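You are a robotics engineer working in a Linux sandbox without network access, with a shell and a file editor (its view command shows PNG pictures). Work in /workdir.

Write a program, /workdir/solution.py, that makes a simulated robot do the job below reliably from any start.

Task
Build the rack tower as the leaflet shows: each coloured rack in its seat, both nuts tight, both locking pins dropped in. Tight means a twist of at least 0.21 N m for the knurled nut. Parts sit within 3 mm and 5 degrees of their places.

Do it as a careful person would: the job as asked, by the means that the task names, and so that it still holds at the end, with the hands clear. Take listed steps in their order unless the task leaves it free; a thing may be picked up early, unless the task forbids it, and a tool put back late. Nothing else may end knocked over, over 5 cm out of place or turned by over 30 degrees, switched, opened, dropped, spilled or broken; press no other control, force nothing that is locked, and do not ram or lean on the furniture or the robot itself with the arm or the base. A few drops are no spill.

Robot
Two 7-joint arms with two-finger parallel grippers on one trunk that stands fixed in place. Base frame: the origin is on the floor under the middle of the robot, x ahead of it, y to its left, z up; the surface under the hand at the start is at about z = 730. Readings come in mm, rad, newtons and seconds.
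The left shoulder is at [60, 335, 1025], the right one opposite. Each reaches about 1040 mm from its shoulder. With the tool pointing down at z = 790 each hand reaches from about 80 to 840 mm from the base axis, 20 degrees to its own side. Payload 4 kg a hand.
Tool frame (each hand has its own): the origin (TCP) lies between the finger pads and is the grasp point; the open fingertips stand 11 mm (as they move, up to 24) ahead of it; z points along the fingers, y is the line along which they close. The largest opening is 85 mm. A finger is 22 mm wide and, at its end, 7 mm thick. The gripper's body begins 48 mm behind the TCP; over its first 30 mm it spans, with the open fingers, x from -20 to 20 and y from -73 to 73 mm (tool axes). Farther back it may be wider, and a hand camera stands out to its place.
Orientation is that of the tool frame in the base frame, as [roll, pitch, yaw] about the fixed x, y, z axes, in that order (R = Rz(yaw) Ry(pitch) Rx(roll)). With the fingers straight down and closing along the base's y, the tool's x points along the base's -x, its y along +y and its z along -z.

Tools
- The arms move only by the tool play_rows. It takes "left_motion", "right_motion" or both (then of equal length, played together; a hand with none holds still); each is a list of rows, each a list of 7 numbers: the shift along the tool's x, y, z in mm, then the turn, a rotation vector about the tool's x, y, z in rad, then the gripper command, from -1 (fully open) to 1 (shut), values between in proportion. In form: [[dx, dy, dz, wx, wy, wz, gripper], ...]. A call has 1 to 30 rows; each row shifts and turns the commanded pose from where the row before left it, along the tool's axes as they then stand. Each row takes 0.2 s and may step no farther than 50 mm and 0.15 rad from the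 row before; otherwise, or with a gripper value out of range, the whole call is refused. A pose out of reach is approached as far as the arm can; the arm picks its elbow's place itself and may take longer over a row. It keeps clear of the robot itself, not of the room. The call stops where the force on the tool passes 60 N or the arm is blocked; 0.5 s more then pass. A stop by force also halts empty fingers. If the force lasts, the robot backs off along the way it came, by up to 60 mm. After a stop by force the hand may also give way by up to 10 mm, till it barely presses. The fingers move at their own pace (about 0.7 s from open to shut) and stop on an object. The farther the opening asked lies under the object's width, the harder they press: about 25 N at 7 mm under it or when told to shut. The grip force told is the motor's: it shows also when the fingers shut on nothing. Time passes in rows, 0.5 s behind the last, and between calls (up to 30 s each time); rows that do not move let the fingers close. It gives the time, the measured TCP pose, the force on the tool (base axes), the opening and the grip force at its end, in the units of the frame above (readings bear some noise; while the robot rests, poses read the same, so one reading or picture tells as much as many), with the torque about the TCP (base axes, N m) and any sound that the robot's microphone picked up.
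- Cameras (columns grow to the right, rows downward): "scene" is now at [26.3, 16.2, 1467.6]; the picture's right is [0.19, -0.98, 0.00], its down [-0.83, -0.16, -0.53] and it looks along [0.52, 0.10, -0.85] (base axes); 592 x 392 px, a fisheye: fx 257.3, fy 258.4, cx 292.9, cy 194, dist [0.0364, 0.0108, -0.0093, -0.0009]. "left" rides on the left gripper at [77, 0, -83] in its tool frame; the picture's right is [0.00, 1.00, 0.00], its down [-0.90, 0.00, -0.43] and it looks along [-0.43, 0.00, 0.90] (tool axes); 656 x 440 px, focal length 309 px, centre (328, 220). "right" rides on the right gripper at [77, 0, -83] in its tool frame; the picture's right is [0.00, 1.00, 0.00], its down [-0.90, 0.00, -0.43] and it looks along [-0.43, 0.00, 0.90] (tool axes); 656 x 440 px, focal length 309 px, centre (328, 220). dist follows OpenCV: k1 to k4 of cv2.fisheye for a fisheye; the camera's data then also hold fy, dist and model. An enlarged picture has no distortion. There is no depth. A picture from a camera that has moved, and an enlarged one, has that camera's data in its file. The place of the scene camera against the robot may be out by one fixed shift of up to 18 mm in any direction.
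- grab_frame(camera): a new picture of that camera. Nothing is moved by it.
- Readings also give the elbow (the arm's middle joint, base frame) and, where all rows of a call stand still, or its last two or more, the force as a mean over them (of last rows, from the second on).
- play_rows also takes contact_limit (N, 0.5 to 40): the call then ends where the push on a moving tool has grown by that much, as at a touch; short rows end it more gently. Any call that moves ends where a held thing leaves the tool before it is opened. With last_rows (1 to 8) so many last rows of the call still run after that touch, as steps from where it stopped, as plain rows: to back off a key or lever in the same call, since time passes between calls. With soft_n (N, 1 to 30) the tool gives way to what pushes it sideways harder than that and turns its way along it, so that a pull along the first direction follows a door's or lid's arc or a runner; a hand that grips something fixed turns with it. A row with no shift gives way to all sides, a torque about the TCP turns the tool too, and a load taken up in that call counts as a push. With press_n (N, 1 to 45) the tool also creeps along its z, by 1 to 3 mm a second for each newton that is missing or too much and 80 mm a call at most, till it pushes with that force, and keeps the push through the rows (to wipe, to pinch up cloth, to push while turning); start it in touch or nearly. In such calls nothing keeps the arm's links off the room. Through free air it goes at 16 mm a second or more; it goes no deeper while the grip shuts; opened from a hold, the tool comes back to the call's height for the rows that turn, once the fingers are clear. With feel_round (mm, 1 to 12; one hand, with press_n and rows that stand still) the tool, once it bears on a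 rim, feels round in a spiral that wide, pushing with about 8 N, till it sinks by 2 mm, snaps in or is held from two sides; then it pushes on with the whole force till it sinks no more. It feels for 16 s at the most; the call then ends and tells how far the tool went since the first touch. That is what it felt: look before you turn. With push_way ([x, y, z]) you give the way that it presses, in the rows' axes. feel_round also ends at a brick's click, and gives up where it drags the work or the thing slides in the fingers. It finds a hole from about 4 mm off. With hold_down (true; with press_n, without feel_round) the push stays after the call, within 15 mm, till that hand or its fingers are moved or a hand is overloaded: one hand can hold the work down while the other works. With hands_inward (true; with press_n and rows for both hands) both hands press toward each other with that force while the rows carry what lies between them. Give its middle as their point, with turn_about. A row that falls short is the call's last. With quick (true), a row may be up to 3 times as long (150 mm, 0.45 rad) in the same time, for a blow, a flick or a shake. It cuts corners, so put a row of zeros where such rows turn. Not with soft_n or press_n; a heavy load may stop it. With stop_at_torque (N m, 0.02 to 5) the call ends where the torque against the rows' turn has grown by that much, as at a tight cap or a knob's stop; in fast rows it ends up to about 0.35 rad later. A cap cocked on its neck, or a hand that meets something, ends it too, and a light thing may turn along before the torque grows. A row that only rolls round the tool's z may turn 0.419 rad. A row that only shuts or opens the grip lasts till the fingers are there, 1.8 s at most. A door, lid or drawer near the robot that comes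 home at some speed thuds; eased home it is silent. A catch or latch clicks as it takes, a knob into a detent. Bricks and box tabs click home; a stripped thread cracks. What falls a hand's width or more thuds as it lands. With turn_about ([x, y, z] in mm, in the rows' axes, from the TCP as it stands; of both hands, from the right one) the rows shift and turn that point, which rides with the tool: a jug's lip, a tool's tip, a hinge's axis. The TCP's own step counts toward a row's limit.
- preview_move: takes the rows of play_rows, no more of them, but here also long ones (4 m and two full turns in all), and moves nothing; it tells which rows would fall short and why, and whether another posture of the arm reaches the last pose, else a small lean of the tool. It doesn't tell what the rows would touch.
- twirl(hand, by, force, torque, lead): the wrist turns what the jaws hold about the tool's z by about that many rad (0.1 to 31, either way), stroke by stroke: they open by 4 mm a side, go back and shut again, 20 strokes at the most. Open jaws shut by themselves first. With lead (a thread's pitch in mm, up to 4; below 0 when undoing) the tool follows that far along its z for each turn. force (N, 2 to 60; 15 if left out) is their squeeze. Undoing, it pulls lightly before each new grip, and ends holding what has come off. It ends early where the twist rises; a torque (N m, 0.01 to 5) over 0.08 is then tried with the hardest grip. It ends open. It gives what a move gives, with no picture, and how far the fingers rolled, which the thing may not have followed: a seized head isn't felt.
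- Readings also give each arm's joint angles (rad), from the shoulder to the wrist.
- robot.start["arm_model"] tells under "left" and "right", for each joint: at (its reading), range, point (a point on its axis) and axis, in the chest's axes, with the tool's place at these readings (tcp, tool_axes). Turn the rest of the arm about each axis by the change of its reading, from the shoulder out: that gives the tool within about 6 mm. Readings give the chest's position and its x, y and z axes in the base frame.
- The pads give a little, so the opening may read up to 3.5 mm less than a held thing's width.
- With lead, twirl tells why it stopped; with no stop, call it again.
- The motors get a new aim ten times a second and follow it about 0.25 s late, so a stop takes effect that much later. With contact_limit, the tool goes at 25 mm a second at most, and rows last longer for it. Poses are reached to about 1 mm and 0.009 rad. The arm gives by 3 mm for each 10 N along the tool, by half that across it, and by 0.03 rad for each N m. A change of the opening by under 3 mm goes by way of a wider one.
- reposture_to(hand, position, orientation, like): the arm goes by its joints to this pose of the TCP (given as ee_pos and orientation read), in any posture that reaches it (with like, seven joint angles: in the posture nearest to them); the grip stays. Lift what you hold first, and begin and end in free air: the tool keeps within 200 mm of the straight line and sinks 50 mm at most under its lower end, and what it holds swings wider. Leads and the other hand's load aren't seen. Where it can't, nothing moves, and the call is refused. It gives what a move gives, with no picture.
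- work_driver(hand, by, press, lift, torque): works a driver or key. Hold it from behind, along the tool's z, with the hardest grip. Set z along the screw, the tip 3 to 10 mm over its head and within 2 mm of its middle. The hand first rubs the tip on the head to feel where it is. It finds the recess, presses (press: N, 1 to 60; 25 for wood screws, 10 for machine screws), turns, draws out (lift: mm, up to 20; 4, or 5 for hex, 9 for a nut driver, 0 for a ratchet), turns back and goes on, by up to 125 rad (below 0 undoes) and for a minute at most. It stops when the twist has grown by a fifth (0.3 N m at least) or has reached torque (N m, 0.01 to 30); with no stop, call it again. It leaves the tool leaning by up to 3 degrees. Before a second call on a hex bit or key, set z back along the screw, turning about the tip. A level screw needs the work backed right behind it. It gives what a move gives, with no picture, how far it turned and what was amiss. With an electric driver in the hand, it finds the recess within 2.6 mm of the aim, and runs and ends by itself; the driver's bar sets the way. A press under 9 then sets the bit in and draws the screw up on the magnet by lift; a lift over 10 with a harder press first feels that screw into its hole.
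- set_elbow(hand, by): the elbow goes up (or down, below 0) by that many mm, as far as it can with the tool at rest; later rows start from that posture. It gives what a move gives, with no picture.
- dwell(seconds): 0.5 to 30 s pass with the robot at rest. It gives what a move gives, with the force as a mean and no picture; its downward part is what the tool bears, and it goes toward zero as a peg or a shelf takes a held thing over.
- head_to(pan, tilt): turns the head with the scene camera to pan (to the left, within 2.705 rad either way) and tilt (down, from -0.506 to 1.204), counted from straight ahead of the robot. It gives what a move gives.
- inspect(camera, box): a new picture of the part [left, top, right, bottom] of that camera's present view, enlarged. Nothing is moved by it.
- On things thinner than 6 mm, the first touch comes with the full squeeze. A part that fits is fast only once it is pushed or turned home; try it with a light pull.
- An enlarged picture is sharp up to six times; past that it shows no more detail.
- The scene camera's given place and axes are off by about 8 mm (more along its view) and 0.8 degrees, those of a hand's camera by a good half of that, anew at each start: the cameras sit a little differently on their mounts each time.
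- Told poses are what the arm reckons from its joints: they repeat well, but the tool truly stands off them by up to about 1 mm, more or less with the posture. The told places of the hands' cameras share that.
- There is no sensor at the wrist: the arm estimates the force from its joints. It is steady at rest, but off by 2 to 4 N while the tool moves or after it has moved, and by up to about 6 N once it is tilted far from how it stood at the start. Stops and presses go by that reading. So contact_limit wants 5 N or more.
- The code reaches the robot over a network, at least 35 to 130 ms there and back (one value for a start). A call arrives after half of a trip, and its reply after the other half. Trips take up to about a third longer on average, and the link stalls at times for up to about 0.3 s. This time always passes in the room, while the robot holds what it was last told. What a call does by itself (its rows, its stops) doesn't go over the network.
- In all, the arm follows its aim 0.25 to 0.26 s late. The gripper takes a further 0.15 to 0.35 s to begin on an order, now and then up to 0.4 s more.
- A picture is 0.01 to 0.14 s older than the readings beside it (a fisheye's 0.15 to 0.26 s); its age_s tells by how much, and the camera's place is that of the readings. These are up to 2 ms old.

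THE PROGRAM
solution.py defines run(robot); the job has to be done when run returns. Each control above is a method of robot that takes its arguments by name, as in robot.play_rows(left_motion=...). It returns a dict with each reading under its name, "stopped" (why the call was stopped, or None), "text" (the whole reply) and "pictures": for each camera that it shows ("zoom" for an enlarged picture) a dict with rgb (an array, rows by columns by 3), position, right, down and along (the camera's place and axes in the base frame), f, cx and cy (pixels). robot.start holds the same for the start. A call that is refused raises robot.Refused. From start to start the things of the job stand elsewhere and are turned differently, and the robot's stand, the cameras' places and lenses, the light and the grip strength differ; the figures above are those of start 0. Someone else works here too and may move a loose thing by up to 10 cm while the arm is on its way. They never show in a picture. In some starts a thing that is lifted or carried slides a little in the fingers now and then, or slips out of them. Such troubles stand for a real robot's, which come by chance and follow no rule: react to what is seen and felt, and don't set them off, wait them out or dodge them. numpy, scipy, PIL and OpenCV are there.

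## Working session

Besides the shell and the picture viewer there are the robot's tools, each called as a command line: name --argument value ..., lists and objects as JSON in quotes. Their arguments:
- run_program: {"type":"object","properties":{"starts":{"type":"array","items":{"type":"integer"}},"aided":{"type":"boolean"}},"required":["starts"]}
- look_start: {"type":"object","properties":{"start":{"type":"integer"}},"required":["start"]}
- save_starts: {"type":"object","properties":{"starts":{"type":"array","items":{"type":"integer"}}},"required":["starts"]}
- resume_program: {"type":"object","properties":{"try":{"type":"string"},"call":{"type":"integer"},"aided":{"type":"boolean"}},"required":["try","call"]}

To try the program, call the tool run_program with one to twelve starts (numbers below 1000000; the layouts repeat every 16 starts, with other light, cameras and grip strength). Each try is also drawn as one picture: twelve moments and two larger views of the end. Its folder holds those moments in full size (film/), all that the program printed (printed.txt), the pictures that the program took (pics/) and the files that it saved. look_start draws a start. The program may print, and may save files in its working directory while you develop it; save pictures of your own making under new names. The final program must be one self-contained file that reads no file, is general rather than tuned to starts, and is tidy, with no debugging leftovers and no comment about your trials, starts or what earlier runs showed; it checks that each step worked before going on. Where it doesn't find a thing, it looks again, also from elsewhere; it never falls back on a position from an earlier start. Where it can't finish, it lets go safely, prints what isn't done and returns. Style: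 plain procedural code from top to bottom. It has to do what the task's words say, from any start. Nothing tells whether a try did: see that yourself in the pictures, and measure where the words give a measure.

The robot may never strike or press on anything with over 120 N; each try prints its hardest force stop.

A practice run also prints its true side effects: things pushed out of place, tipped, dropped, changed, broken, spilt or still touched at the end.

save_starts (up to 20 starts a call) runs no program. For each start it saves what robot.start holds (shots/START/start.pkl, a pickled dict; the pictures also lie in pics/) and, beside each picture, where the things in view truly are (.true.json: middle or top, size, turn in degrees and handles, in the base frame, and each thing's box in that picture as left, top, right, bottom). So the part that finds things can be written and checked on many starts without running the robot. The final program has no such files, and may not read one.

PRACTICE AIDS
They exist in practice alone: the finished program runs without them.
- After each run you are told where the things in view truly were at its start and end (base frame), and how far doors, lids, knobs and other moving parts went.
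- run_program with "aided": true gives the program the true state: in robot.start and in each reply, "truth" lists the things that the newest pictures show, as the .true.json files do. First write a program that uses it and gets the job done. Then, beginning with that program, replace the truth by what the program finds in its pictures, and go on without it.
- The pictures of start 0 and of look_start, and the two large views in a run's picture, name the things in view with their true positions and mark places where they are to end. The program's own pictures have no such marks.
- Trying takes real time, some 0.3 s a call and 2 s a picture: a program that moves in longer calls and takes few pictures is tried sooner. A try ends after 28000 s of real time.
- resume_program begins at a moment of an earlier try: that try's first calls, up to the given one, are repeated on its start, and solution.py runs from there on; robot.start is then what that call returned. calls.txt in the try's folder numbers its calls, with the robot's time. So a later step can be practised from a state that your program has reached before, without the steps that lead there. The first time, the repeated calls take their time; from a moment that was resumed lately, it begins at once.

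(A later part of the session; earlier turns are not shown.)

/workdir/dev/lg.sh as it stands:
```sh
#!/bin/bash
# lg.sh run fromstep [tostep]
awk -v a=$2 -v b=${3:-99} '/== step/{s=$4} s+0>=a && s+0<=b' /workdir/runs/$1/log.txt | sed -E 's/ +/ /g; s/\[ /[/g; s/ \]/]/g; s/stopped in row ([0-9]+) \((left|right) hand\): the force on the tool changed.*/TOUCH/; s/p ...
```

```bash
cd /workdir; F='travel|in_hand|seat \[|c1[02] F|TEXT|LINE UP|BOARD|play_rows'; W=170 dev/lg.sh 021_start119 5 5 | grep -Ev "$F" | head -20;  W=170 dev/lg.sh 021_start119 10 | grep -Ev "$F" | head -20; echo; W=170 dev/lg.sh 021_start124 16 | grep -Ev "$F" | head -40
```

```text
486 == step 5 call 299 ('shelf', 'shelf', (0, 0, 58))
486 take shelf [595 371 746] left cost 0.0 lean [0 0 0] seat
492 v63 track shelf [595 371 746] [0.2 -0.1 0 0 0 0] sup 0.76 true[0 -1 0] tilt 0
498 took True w 6.0
502 DROPPED shelf [633 147 960] w 0.0
502 PUT BACK, still held: True
535 STOCK v70 4 views 73s {} shelf[790 113 757]/132/0.85 true[-75 73 -2] tilt 180
535 take shelf [797 114 776] right cost 5.8 lean [69 69 69] relay [460 105 738]
577 v71 track shelf [797 114 776] [1.3 -1.5 0 0 0.4 0.1] sup 0.80 true[-76 74 -2] tilt 180
600 STOCK v75 4 views 131s {} shelf[715 186 755]/180/0.84 true[0 0 0] tilt 180
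600 took False w 85.2
600 take shelf [706 185 773] left cost 4.0 lean [127 -127 0] relay [460 105 738]
642 v76 track shelf [706 185 773] [0.3 0.6 0 0 0 -0.1] sup 0.71 true[0 -1 0] tilt 180
648 took True w 59.7
670 HAND OVER v77 True right [75.3, 6.0] true[0 1 1] tilt 90
688 left 0.9 off [0.7 0.6 0.9 0.1 0 0.3]
690 take shelf [460 105 738] left cost 0.0 lean [0 0 0] seat
701 v79 track shelf [460 105 738] [0.8 1.4 -0.5 0 0 0.5] sup 0.83 true[0 -1 0] tilt 0
707 took True w 6.0
719 left 0.4 off [0.2 0.3 0.3 -0.1 0 -0.1]
860 == step 10 call 485 ('shelf', 'shelf', (0, 0, 109))
860 take shelf [489 371 746] left cost 0.0 lean [0 0 0] seat
866 v94 track shelf [489 371 746] [0.4 -0.1 0 0 0 0.1] sup 0.78 true[0 -1 0] tilt 0
872 took True w 6.0
876 DROPPED shelf [622 80 959] w 0.0
876 PUT BACK, still held: True
937 STOCK v107 4 views 197s {} shelf[796 83 753]/132/0.73 true[-185 -4 60] tilt 0
937 v107 seat check True [-0.7 -0.8 0 0 0 -0.2] sup 0.13 true[0 -2 -52] tilt 0
937 take shelf [803 84 772] left cost 5.9 lean [-84 84 -59] relay [460 105 738]
970 v108 track shelf [803 84 772] [0.9 -2.5 0 0 0 -0.1] sup 0.24 true[-185 -2 61] tilt 0
985 STOCK v112 4 views 40s {} shelf[757 137 771]/91/0.86 true[-146 -58 43] tilt 0
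985 took False w 84.9
985 take shelf [740 137 762] left cost 5.2 lean [-74 -62 62] relay [460 105 738]
1020 v113 track shelf [740 137 762] [-0.2 -4.4 0 0 -0.1 0.1] sup 0.60 true[-146 -54 43] tilt 0
1046 STOCK v117 4 views 222s {} shelf[719 174 751]/148/0.63 true[-108 -95 63] tilt 0
1046 took False w 85.2
1046 FREE UP shelf False
1092 STOCK v121 4 views 18s {'shelf': 1}
1157 STOCK v133 12 views 14s {} shelf[549 163 772]/25/0.80 true[0 0 -1] tilt 27
1157 take shelf [564 159 760] right cost 0.4 lean [0 -15 0] seat

1675 == step 16 call 1059 ('nut', 'nut', (0, 112, 168))
1675 take nut [544 -214 738] right cost 0.2 lean [0 0 0] seat
1686 v206 track nut [544 -214 738] [-0.3 0 0 0 0 0] sup 0.55 
1692 took True w 29.6
1697 DROPPED nut [570 92 973] w 0.0
1697 PUT BACK, still held: True
1754 STOCK v219 4 views 4s {'nut': 1}
1783 STOCK v223 4 views 5s {} nut[637 -4 750]/167/0.77 
1783 v223 seat check True [2.4 0.8 0 0 0 0] sup 0.04 
1783 take nut [441 -259 738] right cost 0.2 lean [0 0 0] seat
1797 v224 track nut [441 -259 738] [-0.2 -0.2 0 0 0 0] sup 0.50 
1805 took True w 29.2
1812 left 6.6 off [-0.5 -0.1 6.6 0 -0.1 0]
1812 #1156 twirl {'hand': 'right', 'by': 3, 'lead': 1.25, 'torque': 0.32} F [-2.6 2.3 0.7] w 44.4 
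1832 == step 17 call 1158 ('nut', 'nut', (0, -112, 168))
1832 FREE UP nut False
1850 STOCK v229 4 views 1s {} nut[637 -5 747]/180/0.65 
1903 STOCK v241 12 views 0s {}
1903 FREE UP nut False
1925 STOCK v245 4 views 2s {} nut[637 -4 747]/180/0.65 
1979 STOCK v257 12 views 0s {}
1979 FREE UP nut False
1999 STOCK v261 4 views 2s {} nut[637 -4 747]/180/0.64 
2049 STOCK v273 12 views 0s {}
2049 FREE UP nut False
2053 END cpu 393 calls 1366 views 273
```

```bash
cd /workdir; wc -l src/*; ls runs | tail -20; cat dev/mk.py
```

```text
   76 src/a_head.py
  174 src/b_shapes.py
  205 src/c_vision.py
   78 src/d_arms.py
  435 src/e_find.py
  259 src/f_plan.py
  156 src/g_move.py
  589 src/h_job.py
 1972 total
015_start27
015_start29
015_start30
016_start16
016_start17
016_start18
016_start19
016_start20
016_start46
017_start101
017_start103
017_start105
017_start108
018_start105
019_start105
020_start105
021_start117
021_start119
021_start124
021_start127
import sys,glob
# mk.py [final] | [last=N] [from=runs/xxx step=N]
a=dict(x.split('=') for x in sys.argv[1:] if '=' in x); src=''.join(open(f).read() for f in sorted(glob.glob('/workdir/src/*.py')))
if 'final' not in sys.argv:
    R={}
    if 'last' in a: R['last']=int(a['last'])
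    if 'inject' in a: R['inject']=open(a['inject']).read()
    if 'from' in a:
        R['state']=open(f"{a['from']}/step{a['step']}.pkl",'rb').read(); R['step']=int(a['step'])-1
        print([l for l in open(a['from']+'/log.txt') if f"== step {a['step']} " in l])
    src+=f'\nRESUME={R!r}\n'+open('/workdir/dev/debug.py').read()
open('/workdir/solution.py','w').write(src); compile(src,'solution.py','exec')
```

```bash
cd /workdir; cat src/a_head.py src/b_shapes.py
```

```text
"""Build the rack tower of the leaflet with two arms and their hand cameras.

Lengths are in mm, angles in rad, and poses are 4 x 4 matrices in the base frame.
A part's own frame lies under its middle, with the axes it has in the finished
tower: x away from the robot, y along the plates, z up.
"""
from contextlib import suppress
from functools import cache
from itertools import product
from types import SimpleNamespace

import cv2
import numpy as np
from scipy.optimize import linear_sum_assignment, linprog
from scipy.spatial.transform import Rotation

inv = np.linalg.inv
norm = np.linalg.norm
rad = np.radians


# ------------------------------------------------------------------ poses

def frame(place=(0, 0, 0), axes=np.eye(3)):
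    pose = np.eye(4)
    pose[:3, :3], pose[:3, 3] = axes, place
    return pose


def shift(x=0.0, y=0.0, z=0.0):
    return frame((x, y, z))


def turn(axis, angle):
    i, j = {"x": (1, 2), "y": (2, 0), "z": (0, 1)}[axis]
    pose = np.eye(4)
    pose[i, i] = pose[j, j] = np.cos(angle)
    pose[j, i], pose[i, j] = np.sin(angle), -np.sin(angle)
    return pose


def small(step):
    """The pose of a shift and a rotation vector."""
    return frame(step[:3], cv2.Rodrigues(np.asarray(step[3:], float))[0])


def rotation_vector(axes):
    return Rotation.from_matrix(axes[:3, :3]).as_rotvec()


def step_of(pose):
    return np.r_[pose[:3, 3], rotation_vector(pose)]


def place_of(pose, points):
    return np.asarray(points) @ pose[:3, :3].T + pose[:3, 3]


def apart(a, b):
    """Distance and angle between two poses."""
    return norm(a[:3, 3] - b[:3, 3]), norm(rotation_vector(a[:3, :3].T @ b[:3, :3]))


def lean_of(pose):
    return np.arccos(np.clip(pose[2, 2], -1, 1))


def slanted(pose):
    """Whether a thing neither stands nor lies flat."""
    return abs(np.sin(2 * lean_of(pose))) > 0.5


def yaw_of(pose):
    return np.arctan2(pose[1, 0] - pose[0, 1], pose[0, 0] + pose[1, 1])


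# ------------------------------------------------------------------ shapes

BOTH = (1, -1)


def box(x, y, z):
    """A solid from its ranges: middle, half sizes, and 0 for a box or 1 for an upright cylinder."""
    low, high = np.sort(np.array([x, y, z], float)).T
    return [*(low + high) / 2, *(high - low) / 2, 0]


def cylinder(x, y, radius, z):
    return [x, y, (z[0] + z[1]) / 2, radius, radius, (z[1] - z[0]) / 2, 1]


def line(a, b, pitch):
    """Edge points from a to b, each with its direction."""
    a, b = np.array(a, float), np.array(b, float)
    count = max(1, int(round(norm(b - a) / pitch)))
    points = a + (b - a) * (np.arange(count)[:, None] + 0.5) / count
    return np.hstack([points, np.tile((b - a) / norm(b - a), (count, 1))])


def circle(x, y, z, radius, count):
    angle = (np.arange(count) + 0.5) * 2 * np.pi / count
    c, s = np.cos(angle), np.sin(angle)
    return np.column_stack([x + radius * c, y + radius * s, z + 0 * c, -s, c, 0 * c])


def rectangle(x, y, z, pitch=4):
    """The edge points of a level rectangle, without its rounded corners."""
    return np.vstack([line((x[0] + 2, v, z), (x[1] - 2, v, z), pitch) for v in y]
                     + [line((u, y[0] + 2, z), (u, y[1] - 2, z), pitch) for u in x])


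def surface(solids, pitch):
    """Points spread over the faces of solids."""
    points = []
    for row in solids:
        steps = [np.linspace(-1, 1, int(np.ceil(2 * half / pitch)) + 1) for half in row[3:6]]
        unit = np.stack(np.meshgrid(*steps), -1).reshape(-1, 3)
        unit = unit[np.abs(unit).max(1) == 1]
        if row[6]:
            unit[:, :2] *= (np.abs(unit[:, :2]).max(1) / (norm(unit[:, :2], axis=1) + 1e-9))[:, None]
        points.append(row[:3] + unit * row[3:6])
    return np.vstack(points)


def make_model(solids, marks=(), paint=None, plain=0):
    """A part: its solids, and as edges the marks and the rims of all solids but the first plain ones."""
    solids = np.array(solids, float)
    edges = [np.zeros((0, 6))] + list(marks)
    for row in solids[plain:]:
        if not row[6]:
            x, y, z = np.column_stack([row[:3] - row[3:6], row[:3] + row[3:6]])
            edges += [rectangle(x, y, z[1]), rectangle(x, y, z[0], 8)]
    low, high = (solids[:, :3] - solids[:, 3:6]).min(0), (solids[:, :3] + solids[:, 3:6]).max(0)
    return {"solids": solids, "edges": np.vstack(edges), "paint": paint, "middle": (low + high) / 2,
            "skin": surface(solids, 5), "cylinders": [row for row in solids[plain:] if row[6]]}


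def finger_tip(opening):
    """How far the fingertips stand ahead of the TCP."""
    return 24.4 - 13.4 * (opening / 85) ** 2.3


def gripper_solids(opening, margin=0.0):
    """The gripper in the tool frame; the first FINGER_SOLIDS are those that its own camera sees."""
    tip, gap = finger_tip(opening), opening / 2
    solids = [box((-16, 16), (-22, 22), (-90, -48))]
    for s in (-1, 1):
        solids += [box((-11, 11), (s * gap, s * (gap + 7)), (tip - 38, tip)),
                   box((-7.5, 7.5), (s * (gap + 7), s * (gap + 13)), (tip - 38, tip - 6)),
                   box((-14, 14), (s * (gap + 1), s * (gap + 19)), (tip - 52, tip - 34)),
                   box((-10, 10), (s * (gap + 19), s * (gap + 32)), (tip - 58, tip - 40)),
                   box((-20, 20), (s * (0.6 * gap + 2), s * (gap + 14)), (tip - 68, tip - 44)),
                   box((-20, 20), (s * (0.2 * gap + 3), s * (0.6 * gap + 18)), (-88, tip - 62)),
                   box((-9, 9), (s * (gap + 14), s * (53 + 0.48 * gap)), (tip - 75, tip - 52)),
                   box((-12, 12), (s * 30, s * (65 + 0.2 * gap)), (-100, tip - 72))]
    solids += [box((66, 103), (-21, 21), (-122, -85)), box((35, 70), (-12, 12), (-134, -104)),
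               box((35, 86), (-46, 46), (-171, -143)), box((-58, -27), (-21, 21), (-125, -84)),
               cylinder(0, 0, 40, (-350, -100))]
    solids = np.array(solids)
    solids[:, 3:6] += margin
    return solids


FINGER_SOLIDS = 17
OPEN_PADS = make_model(
    [box((-11, 11), (s * 42.6, s * 49.6), (-27, 11)) for s in BOTH],
    [line((x, s * y, -25), (x, s * y, 7), 3) for s in BOTH for x, y in ((11, 42.6), (11, 49.6), (-11, 42.6))]
    + [line((11, s * 44, -27), (11, s * 48.5, -27), 1.5) for s in BOTH]
    + [line((-8, s * 42.6, 11), (8, s * 42.6, 11), 3) for s in BOTH], plain=2)


# ------------------------------------------------------------------ the kit

TABLE_Z, MAT, RESTS = 730, 8, 16
ROD_Y, ROD_TOP, SEAT_Y, PIN_X = 112, 181.7, 50, -38
BASE_TOP, SHELF, TOP_PLATE, SPACER = 16, 9, 8, 42
POCKETS = (6, 4, 4)


def plate(thickness, solids, marks, handle):
    """A plate with its two tabs, four holes and a handle."""
    tabs = [box((-47.5, -29.7), (s * 39, s * 61), (0.5, thickness)) for s in BOTH]
    top = thickness - 0.3
    marks = marks + [rectangle((-29.7, 29.7), (-124.8, 124.8), top), rectangle((-29.7, 29.7), (-124.8, 124.8), 0.5, 9)]
    for s in BOTH:
        for z in (0.5, thickness):
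            marks += [circle(0, s * ROD_Y, z, 4.7, 16), circle(PIN_X, s * SEAT_Y, z, 4.2, 12)]
        marks += [line((-47.4, s * 41, top), (-47.4, s * 59, top), 3),
                  line((-45.5, s * 39, top), (-31, s * 39, top), 3), line((-45.5, s * 61, top), (-31, s * 61, top), 3)]
    marks = np.vstack(marks)
    under_tab = (np.abs(marks[:, 0] + 29.7) < 0.1) & (np.abs(np.abs(marks[:, 1]) - SEAT_Y) < 11)
    return make_model(solids + tabs + [handle], [marks[~under_tab]], plain=len(solids) + 2)


MODELS = {
    "base": make_model(
        [box((-51.9, 51.9), y, (0.5, z)) for y, z in (((-127.9, 127.9), 10), ((-6, 6), 15.7), ((93.9, 127.9), 15.7),
                                                    ((-127.9, -93.9), 15.7))]
        + [box((s * 29.5, s * 51.9), (-127.9, 127.9), (0.5, 15.7)) for s in BOTH]
        + [cylinder(0, s * ROD_Y, 3.6, (16, ROD_TOP)) for s in BOTH],
        [rectangle((-29.5, 29.5), (s * 6, s * 93.9), 15.6) for s in BOTH]
        + [circle(PIN_X, s * SEAT_Y, 15.7, 4.85, 16) for s in BOTH]
        + [rectangle((-51.9, 51.9), (-127.9, 127.9), z, pitch) for z, pitch in ((15.7, 4), (0.5, 8))], plain=6),
    "shelf": plate(
        SHELF,
        [box((-29.7, 29.7), y, (0.5, z)) for y, z in (((-124.8, 124.8), 5), ((-7, 7), 9), ((93, 124.8), 9),
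                                                    ((-124.8, -93), 9))]
        + [box((s * 27.8, s * 29.7), (-93, 93), (5, 8.5)) for s in BOTH],
        [rectangle((-27.3, 27.3), (s * 8, s * 92), 5.2) for s in BOTH]
        + [line((-26, s * y, 9), (26, s * y, 9), 4) for s in BOTH for y in (6.3, 93.6)],
        box((-21.5, 21.5), (-2.5, 2.5), (9, 35))),
    "top plate": plate(
        TOP_PLATE,
        [box((-29.7, 29.7), (-124.8, 124.8), (0.5, 8))] + [cylinder(0, s * 33, 4.5, (8, 29)) for s in BOTH],
        [], box((-5, 5), (-40, 40), (29, 39.5))),
    "rack": make_model(
        [box((-22, 22), (-35.5, 35.5), (24, 43.5)), box((-26.3, 26.3), (-40.8, 40.8), (0.5, 23.5))],
        [circle(9 * i - 18, 9 * j - 31.5, 44, 4.1, 8) for i in range(5) for j in range(8)], "bright", plain=1),
    "spacer": make_model([cylinder(0, 0, 10.15, (0, SPACER))], paint="dark"),
    "nut": make_model([cylinder(0, 0, 8.7, (0, 5)), cylinder(0, 0, 15, (5, 18))], paint="dark", plain=1),
    "pin": make_model([cylinder(0, 0, 7.9, (162, 176)), cylinder(0, 0, 2.5, (0, 162))], paint="red"),
    "leaflet": make_model(
        [box((0, 3), (-210, 210), (6, 303))],
        [line((0, -210, z), (0, 210, z), 12) for z in (6, 14, 101, 189)]
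        + [line((0, y, low), (0, y, high), 6) for y, low, high in
           ((210, 6, 290), (-210, 6, 290), (100, 14, 276), (0, 101, 276), (-100, 101, 276), (-50, 14, 101))], plain=1)}

# In the fingers, from close by, the bores show, and of a rack its end with the last row of tubes.
END_TUBES = [(9 * i - 18, s * 31.5) for i in range(5) for s in BOTH]
HELD_MODELS = dict(
    MODELS,
    spacer=make_model([cylinder(0, 0, 9.9, (0, SPACER))],
                      [circle(0, 0, z, radius, 24) for z in (0, SPACER) for radius in (5.6, 9.7)]),
    nut=make_model([cylinder(0, 0, 14.75, (4.8, 18))], [circle(0, 0, 18, 4.35, 12), circle(0, 0, 18, 14.55, 16)]),
    rack=make_model(
        [box((-26, 26), (-40.9, 40.9), (0, 23)), box((-21, 21), (-27, 27), (23, 43.5))]
        + [cylinder(x, y, 4, (23, 43.9)) for x, y in END_TUBES],
        [circle(x, y, z, 3.9, 10) for x, y in END_TUBES for z in (24.2, 37.5, 43.9)]
        + [line((a * 25.8, b * 40.9, 2), (a * 25.8, b * 40.9, 22), 2) for a in BOTH for b in BOTH]
        + [rectangle((-25.8, 25.8), (-40.9, 40.9), z, pitch) for z, pitch in ((0, 2), (23, 4))], plain=12))

ROUND, PLATES = ("spacer", "nut", "pin"), ("top plate", "shelf")

# The mat with its pegs, plate rests and pin holder, in the frame of the base as it first stands on it.
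MAT_X, MAT_Y = (-212, 122), (-425, 425)
TABLE_X, TABLE_Y = (-275, 560), (-800, 505)
REST_X, REST_Y = (-130, -25, 80), 290
BOARD = np.array([box(MAT_X, MAT_Y, (-MAT, 0)), box((4, 105), (-419, -391), (0, 43))]
                 + [cylinder(-105, y, 3, (0, 11)) for y in range(-125, 126, 50)]
                 + [box((x - 23, x + 23), (REST_Y + s * 74, REST_Y + s * 82), (0, 8)) for x in REST_X for s in BOTH])
```

```bash
cd /workdir; cat src/c_vision.py src/d_arms.py
```

```text
# ------------------------------------------------------------------ solids in space

def solids_at(placed):
    """One table of the solids of all (solids, pose) pairs: axes, middles, half sizes, roundness."""
    rows = np.vstack([solids for solids, _ in placed])
    axes = np.concatenate([np.tile(pose[:3, :3], (len(solids), 1, 1)) for solids, pose in placed])
    middles = np.vstack([place_of(pose, solids[:, :3]) for solids, pose in placed])
    return axes, middles, rows[:, 3:6], rows[:, 6] > 0


def crossings(points, ends, table):
    """Where the ways from the points to the ends enter and leave each solid, as shares of the way."""
    axes, middles, half, is_round = table
    half = half[:, None]
    start = (points - middles[:, None]) @ axes
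    way = (ends - middles[:, None]) @ axes - start + 1e-9
    low, high = (-half - start) / way, (half - start) / way
    enter, leave = np.minimum(low, high).max(2), np.maximum(low, high).min(2)
    a, b = (way[..., :2] ** 2).sum(2), (way * start)[..., :2].sum(2)
    root = np.sqrt(np.maximum(b * b - a * ((start[..., :2] ** 2).sum(2) - half[..., 0] ** 2), 0))
    return (np.where(is_round[:, None], np.maximum(enter, (-b - root) / a), enter),
            np.where(is_round[:, None], np.minimum(leave, (-b + root) / a), leave))


def hidden(points, eye, table):
    """Which points have a solid between them and the eye."""
    axes, middles, half, is_round = table
    centre = points.mean(0)
    ray = centre - eye
    along = np.clip((middles - eye) @ ray / (ray @ ray), 0, 1)
    near = (norm(eye + along[:, None] * ray - middles, axis=1)
            < norm(half, axis=1) + along * norm(points - centre, axis=1).max() + 30)
    enter, leave = crossings(points, eye, (axes[near], middles[near], half[near] - 0.3, is_round[near]))
    return (np.minimum(leave, 1) > np.maximum(enter, 0)).any(0)


def distances(points, table):
    """The distance of each point from the nearest solid, below 0 inside it."""
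    axes, middles, half, is_round = table
    out = np.abs((points - middles[:, None]) @ axes)
    radial = np.hypot(out[is_round, :, 0], out[is_round, :, 1])
    out[is_round, :, 0] = out[is_round, :, 1] = radial
    out -= half[:, None]
    out[is_round, :, 1] = np.minimum(out[is_round, :, 1], 0)
    return (norm(np.maximum(out, 0), axis=2) + np.minimum(out.max(2), 0)).min(0)


def heights_over(spots, table, ground):
    """How high the solids stand over the given x, y places."""
    count = len(spots)
    enter, leave = crossings(np.column_stack([spots, np.full(count, ground + 1000.0)]),
                             np.column_stack([spots, np.full(count, float(ground))]), table)
    return ground + 1000 * np.maximum((1 - enter) * (leave > enter), 0).max(0)


# ------------------------------------------------------------------ pictures and edges

def make_view(picture, hand, tool, opening):
    """A picture with its camera, its colour gradients and the gripper that is in its way."""
    rgb = picture["rgb"].astype(np.float32)
    tone = cv2.GaussianBlur(np.sqrt(rgb + 4), (0, 0), 0.8)
    axes = np.column_stack([picture["right"], picture["down"], picture["along"]])
    told = frame(picture["position"], Rotation.from_matrix(axes).as_matrix())
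    return {"rgb": rgb, "tone": tone, "told": told, "camera": told, "hand": hand, "tool": tool,
            "f": picture["f"], "centre": np.array([picture["cx"], picture["cy"]]) - 0.5,
            "gx": cv2.Sobel(tone, cv2.CV_32F, 1, 0, scale=1 / 8),
            "gy": cv2.Sobel(tone, cv2.CV_32F, 0, 1, scale=1 / 8),
            "gripper": (gripper_solids(opening, 1.5)[:FINGER_SOLIDS], tool)}


def pixels(view, points):
    """Pixels of points that are given in the camera's frame."""
    return view["f"] * points[..., :2] / np.maximum(points[..., 2:], 1) + view["centre"]


def project(view, points):
    return pixels(view, place_of(inv(view["camera"]), points))


def in_picture(view, uv, border=3):
    height, width = view["rgb"].shape[:2]
    return ((uv > border) & (uv < (width - 1 - border, height - 1 - border))).all(-1)


def sample(image, uv):
    grid = uv.astype(np.float32).reshape(uv.shape[0], -1, 2)
    values = cv2.remap(image, grid, None, cv2.INTER_LINEAR, borderMode=cv2.BORDER_REPLICATE)
    return values.reshape(uv.shape[:-1] + image.shape[2:])


def outline(model, eye):
    """Points and directions of a model's edges, with the contours of its cylinders seen from the eye."""
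    edges = [model["edges"]]
    for x, y, z, radius, _, half, _ in model["cylinders"]:
        to_eye = eye - (x, y, z)
        bearing = np.arctan2(to_eye[1], to_eye[0])
        spread = np.arccos(min(1.0, radius / (np.hypot(*to_eye[:2]) + 1e-9)))
        for angle in (bearing - spread, bearing + spread)[:2 * (spread > 0.1)]:
            foot = np.array([x + radius * np.cos(angle), y + radius * np.sin(angle), z])
            edges.append(line(foot - (0, 0, half - 1), foot + (0, 0, half - 1), 2 + half / 40))
        for end in (-1, 1):
            rim = circle(x, y, z + end * (half - 0.2), radius - 0.2, 32)
            faces_eye = ((rim[:, :2] - (x, y)) @ to_eye[:2]) > (radius - 0.2) ** 2
            edges.append(rim[faces_eye != (end * to_eye[2] > half)])
    return np.vstack(edges)


def seen_edges(model, pose, view, others):
    """The edge points of a model that a view shows, with their pixels, normals and pixels per mm."""
    eye = view["camera"][:3, 3]
    edges = outline(model, place_of(inv(pose), eye))
    to_camera = inv(view["camera"]) @ pose
    points = place_of(to_camera, edges[:, :3])
    uv = pixels(view, points)
    way = pixels(view, points + 0.2 * edges[:, 3:] @ to_camera[:3, :3].T) - uv
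    scale = view["f"] / np.maximum(points[:, 2], 1)
    keep = in_picture(view, uv) & (points[:, 2] > 20) & (norm(way, axis=1) > 0.02 * scale)
    if keep.any():
        table = solids_at([(model["solids"], pose), view["gripper"]] + others)
        keep[keep] = ~hidden(place_of(pose, edges[keep, :3]), eye, table)
    normal = way[keep, ::-1] * (1, -1) / norm(way[keep], axis=1, keepdims=True)
    if model["paint"] == "dark":
        outward = uv[keep] - pixels(view, place_of(to_camera, model["middle"]))
        normal *= np.sign((normal * outward).sum(1, keepdims=True))
    return edges[keep, :3], uv[keep], normal, scale[keep]


def edge_profiles(view, uv, normal, offsets, dark):
    """The strength of edges that run across each normal, at the offsets along it."""
    spots = uv[:, None] + normal[:, None] * offsets[..., None]
    gx, gy = sample(view["gx"], spots), sample(view["gy"], spots)
    nx, ny = normal[:, None, :1], normal[:, None, 1:]
    across, along = gx * nx + gy * ny, gy * nx - gx * ny
    strength = across.sum(2) / np.sqrt(3) if dark else norm(across, axis=2)
    return np.maximum(strength - 0.7 * norm(along, axis=2), 0)


def match_edges(model, pose, view, others, reach):
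    """For each visible edge point, the likeliest edge in the picture within reach (mm)."""
    points, uv, normal, scale = seen_edges(model, pose, view, others)
    if len(points) < 6:
        return None
    span = max(reach * np.median(scale), 1.5)
    step = max(0.5, span / 16)
    offsets = np.arange(-np.ceil(span / step) - 1, np.ceil(span / step) + 2) * step
    strength = edge_profiles(view, uv, normal, offsets, model["paint"] == "dark")
    before, at, after = strength[:, :-2], strength[:, 1:-1], strength[:, 2:]
    merit = np.sqrt(at) * (at >= before) * (at > after) * np.exp(-(offsets[1:-1] / span) ** 2)
    best = np.arange(len(points)), merit.argmax(1)
    bend = np.minimum(before[best] - 2 * at[best] + after[best], -1e-6)
    offset = offsets[1:-1][best[1]] + step * np.clip((before[best] - after[best]) / bend / 2, -1, 1)
    offset += 0.4 * (model["paint"] == "dark")
    weight = np.clip((at[best] - 0.08) / 0.4, 0, 1) * (merit[best] > 0)
    return {"view": view, "points": points, "normal": normal, "scale": scale, "weight": weight,
            "target": uv + normal * offset[:, None], "offset": offset}


def solve(matches, relation, x, sigma, noise):
    """Robust least squares for x, where relation(x) gives each match's model in its camera's frame."""
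    def errors(x):
        return np.concatenate([
            ((pixels(m["view"], place_of(pose, m["points"])) - m["target"]) * m["normal"]).sum(1) / m["scale"]
            for m, pose in zip(matches, relation(x))])

    weight = np.concatenate([m["weight"] * min(1, 60 / len(m["weight"])) for m in matches])
    noise = np.maximum(noise, np.concatenate([0.3 / m["scale"] for m in matches]))
    error = errors(x)
    probe = np.minimum(sigma, 1) * 1e-3
    slope = np.column_stack([(errors(x + step) - error) / step.sum() for step in np.diag(probe)])
    change = np.zeros(len(x))
    for _ in range(5):
        pull = slope.T * (weight / noise ** 2 / (1 + ((error + slope @ change) / noise / 2) ** 2) ** 2)
        change = np.linalg.solve(pull @ slope + np.diag(sigma ** -2.0), -pull @ error - x / sigma ** 2)
    return x + change


def support(model, pose, views, others):
    """The share of a model's visible edge points that lie on an edge, and how many points that is."""
    hits = count = 0
    for view in views:
        match = match_edges(model, pose, view, others, 1.2)
        if match:
            hits += (match["weight"] * (np.abs(match["offset"]) < np.maximum(1, 0.7 * match["scale"]))).sum()
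            count += len(match["weight"])
    return hits / (count + 10), count


def fit(model, pose, views, others, sigma, reaches, pivot=None, x=np.zeros(6)):
    """Move a model from a guessed pose onto the edges in the views; sigma is the guess's doubt about the pivot."""
    if pivot is None:
        pivot = frame(place_of(pose, model["middle"]))
    sigma = np.array(sigma, float)

    def moved(x):
        return pivot @ small(x) @ inv(pivot) @ pose

    for reach in reaches:
        matches = [m for m in (match_edges(model, moved(x), v, others, reach) for v in views) if m]
        if not matches:
            break
        to_cameras = [inv(m["view"]["camera"]) for m in matches]
        x = solve(matches, lambda x: np.array(to_cameras) @ moved(x), x, sigma, reach / 4)
    return moved(x)


# ------------------------------------------------------------------ the arms' reach

HANDS = ("left", "right")
SIDE, OTHER = {"left": 1, "right": -1}, {"left": "right", "right": "left"}
SIGNS = {"left": np.array([-1, 1, 1, 1, 1, 1, 1]), "right": np.array([1, 1, -1, 1, -1, 1, -1])}
# The forearm could roll farther, but the wrist would then flip over.
LIMITS = np.array([3.05, 2.2, 3.05, 2.53, 2.2, 2.04, 3.05])
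UPPER_ARM, FOREARM, WRIST = 420.7, 314.4, 309.5
FULL_SPAN, EASY_SPAN = 731, 724
EFFORTS = np.array([1, 1, 1, 1, 1.6, 1, 0.25])
SWIVELS = rad([0, 15, -15, 30, -30, 45, -45, 60, -60])


def shoulder(hand):
    return np.array([60, 335.4 * SIDE[hand], 1024.8])


def pointing(place, bearing, lean=0.0):
    """A tool that points down, its camera toward the bearing; a lean above 0 lifts the camera."""
    return frame(place) @ turn("z", bearing) @ turn("y", -lean) @ turn("x", np.pi)


def tool_at(hand, joints):
    pose = frame(shoulder(hand))
    for angle, axis, length in zip(joints * SIGNS[hand], "zyzyzyz", (0, UPPER_ARM, 0, FOREARM, 0, WRIST, 0)):
        pose = pose @ turn(axis, angle) @ shift(z=length)
    return pose @ turn("z", np.pi)


def turns(axis, angles):
    i, j = {"y": (2, 0), "z": (0, 1)}[axis]
    axes = np.zeros(np.shape(angles) + (3, 3)) + np.eye(3)
    axes[..., i, i] = axes[..., j, j] = np.cos(angles)
    axes[..., j, i], axes[..., i, j] = np.sin(angles), -np.sin(angles)
    return axes


def three_joints(axes, sign):
    """The angles about z, y and z that make up a rotation, the middle one with the given sign."""
    return np.stack([np.arctan2(sign * axes[..., 1, 2], sign * axes[..., 0, 2]),
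                     sign * np.arccos(np.clip(axes[..., 2, 2], -1, 1)),
                     np.arctan2(sign * axes[..., 2, 1], -sign * axes[..., 2, 0])], -1)


def postures(hand, tools, near=None):
    """For each tool pose the easiest joint angles, and their strain, which is infinite out of reach."""
    tools = np.asarray(tools)
    wrist = tools[:, :3, 3] - WRIST * tools[:, :3, 2] - shoulder(hand)
    span = norm(wrist, axis=1)
    bend = np.arccos(np.clip((span ** 2 - UPPER_ARM ** 2 - FOREARM ** 2) / (2 * UPPER_ARM * FOREARM), -1, 1))
    inner = np.arctan2(FOREARM * np.sin(bend), UPPER_ARM + FOREARM * np.cos(bend))
    upper = (turns("z", np.arctan2(wrist[:, 1], wrist[:, 0])) @ turns("y", np.arccos(wrist[:, 2] / span))
             @ turns("z", SWIVELS[:, None]) @ turns("y", -inner))
    rest = (upper @ turns("y", bend)).swapaxes(-1, -2) @ tools[:, :3, :3] @ turns("z", np.pi)
    elbow = np.broadcast_to(bend[:, None], upper.shape[:2] + (1,))
    joints = np.concatenate([np.concatenate([three_joints(upper, a), elbow, three_joints(rest, b)], -1)
                             for a in (1, -1) for b in (1, -1)]) * SIGNS[hand]
    room = LIMITS - np.abs(joints)
    strain = ((np.maximum(0.5 - room, 0) ** 2).sum(-1) * 8 + np.tile(SWIVELS, 4)[:, None] ** 2
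              + 0.3 * joints[..., 2] ** 2 + 0.15 * joints[..., 4] ** 2 + np.maximum(span - 700, 0) / 30)
    beyond = (room.min(-1) < 0.1) | (span > FULL_SPAN) | (wrist[:, 0] < 90)
    choice = strain + 100 * beyond + (0 if near is None else 0.6 * (np.abs(joints - near) * EFFORTS).max(-1))
    strain[beyond] = np.inf
    best = choice.argmin(0), np.arange(len(tools))
    return joints[best], strain[best]


def within_reach(hand, tool):
    """A tool pose, drawn level toward the shoulder if the arm would be stretched too far."""
    wrist = tool[:3, 3] - WRIST * tool[:3, 2] - shoulder(hand)
    share = np.sqrt(max(EASY_SPAN ** 2 - wrist[2] ** 2, 0)) / norm(wrist[:2])
    return shift(*min(share - 1, 0) * wrist[:2]) @ tool


def posture(hand, tool, near=None):
    return postures(hand, [tool], near)[0][0]
```

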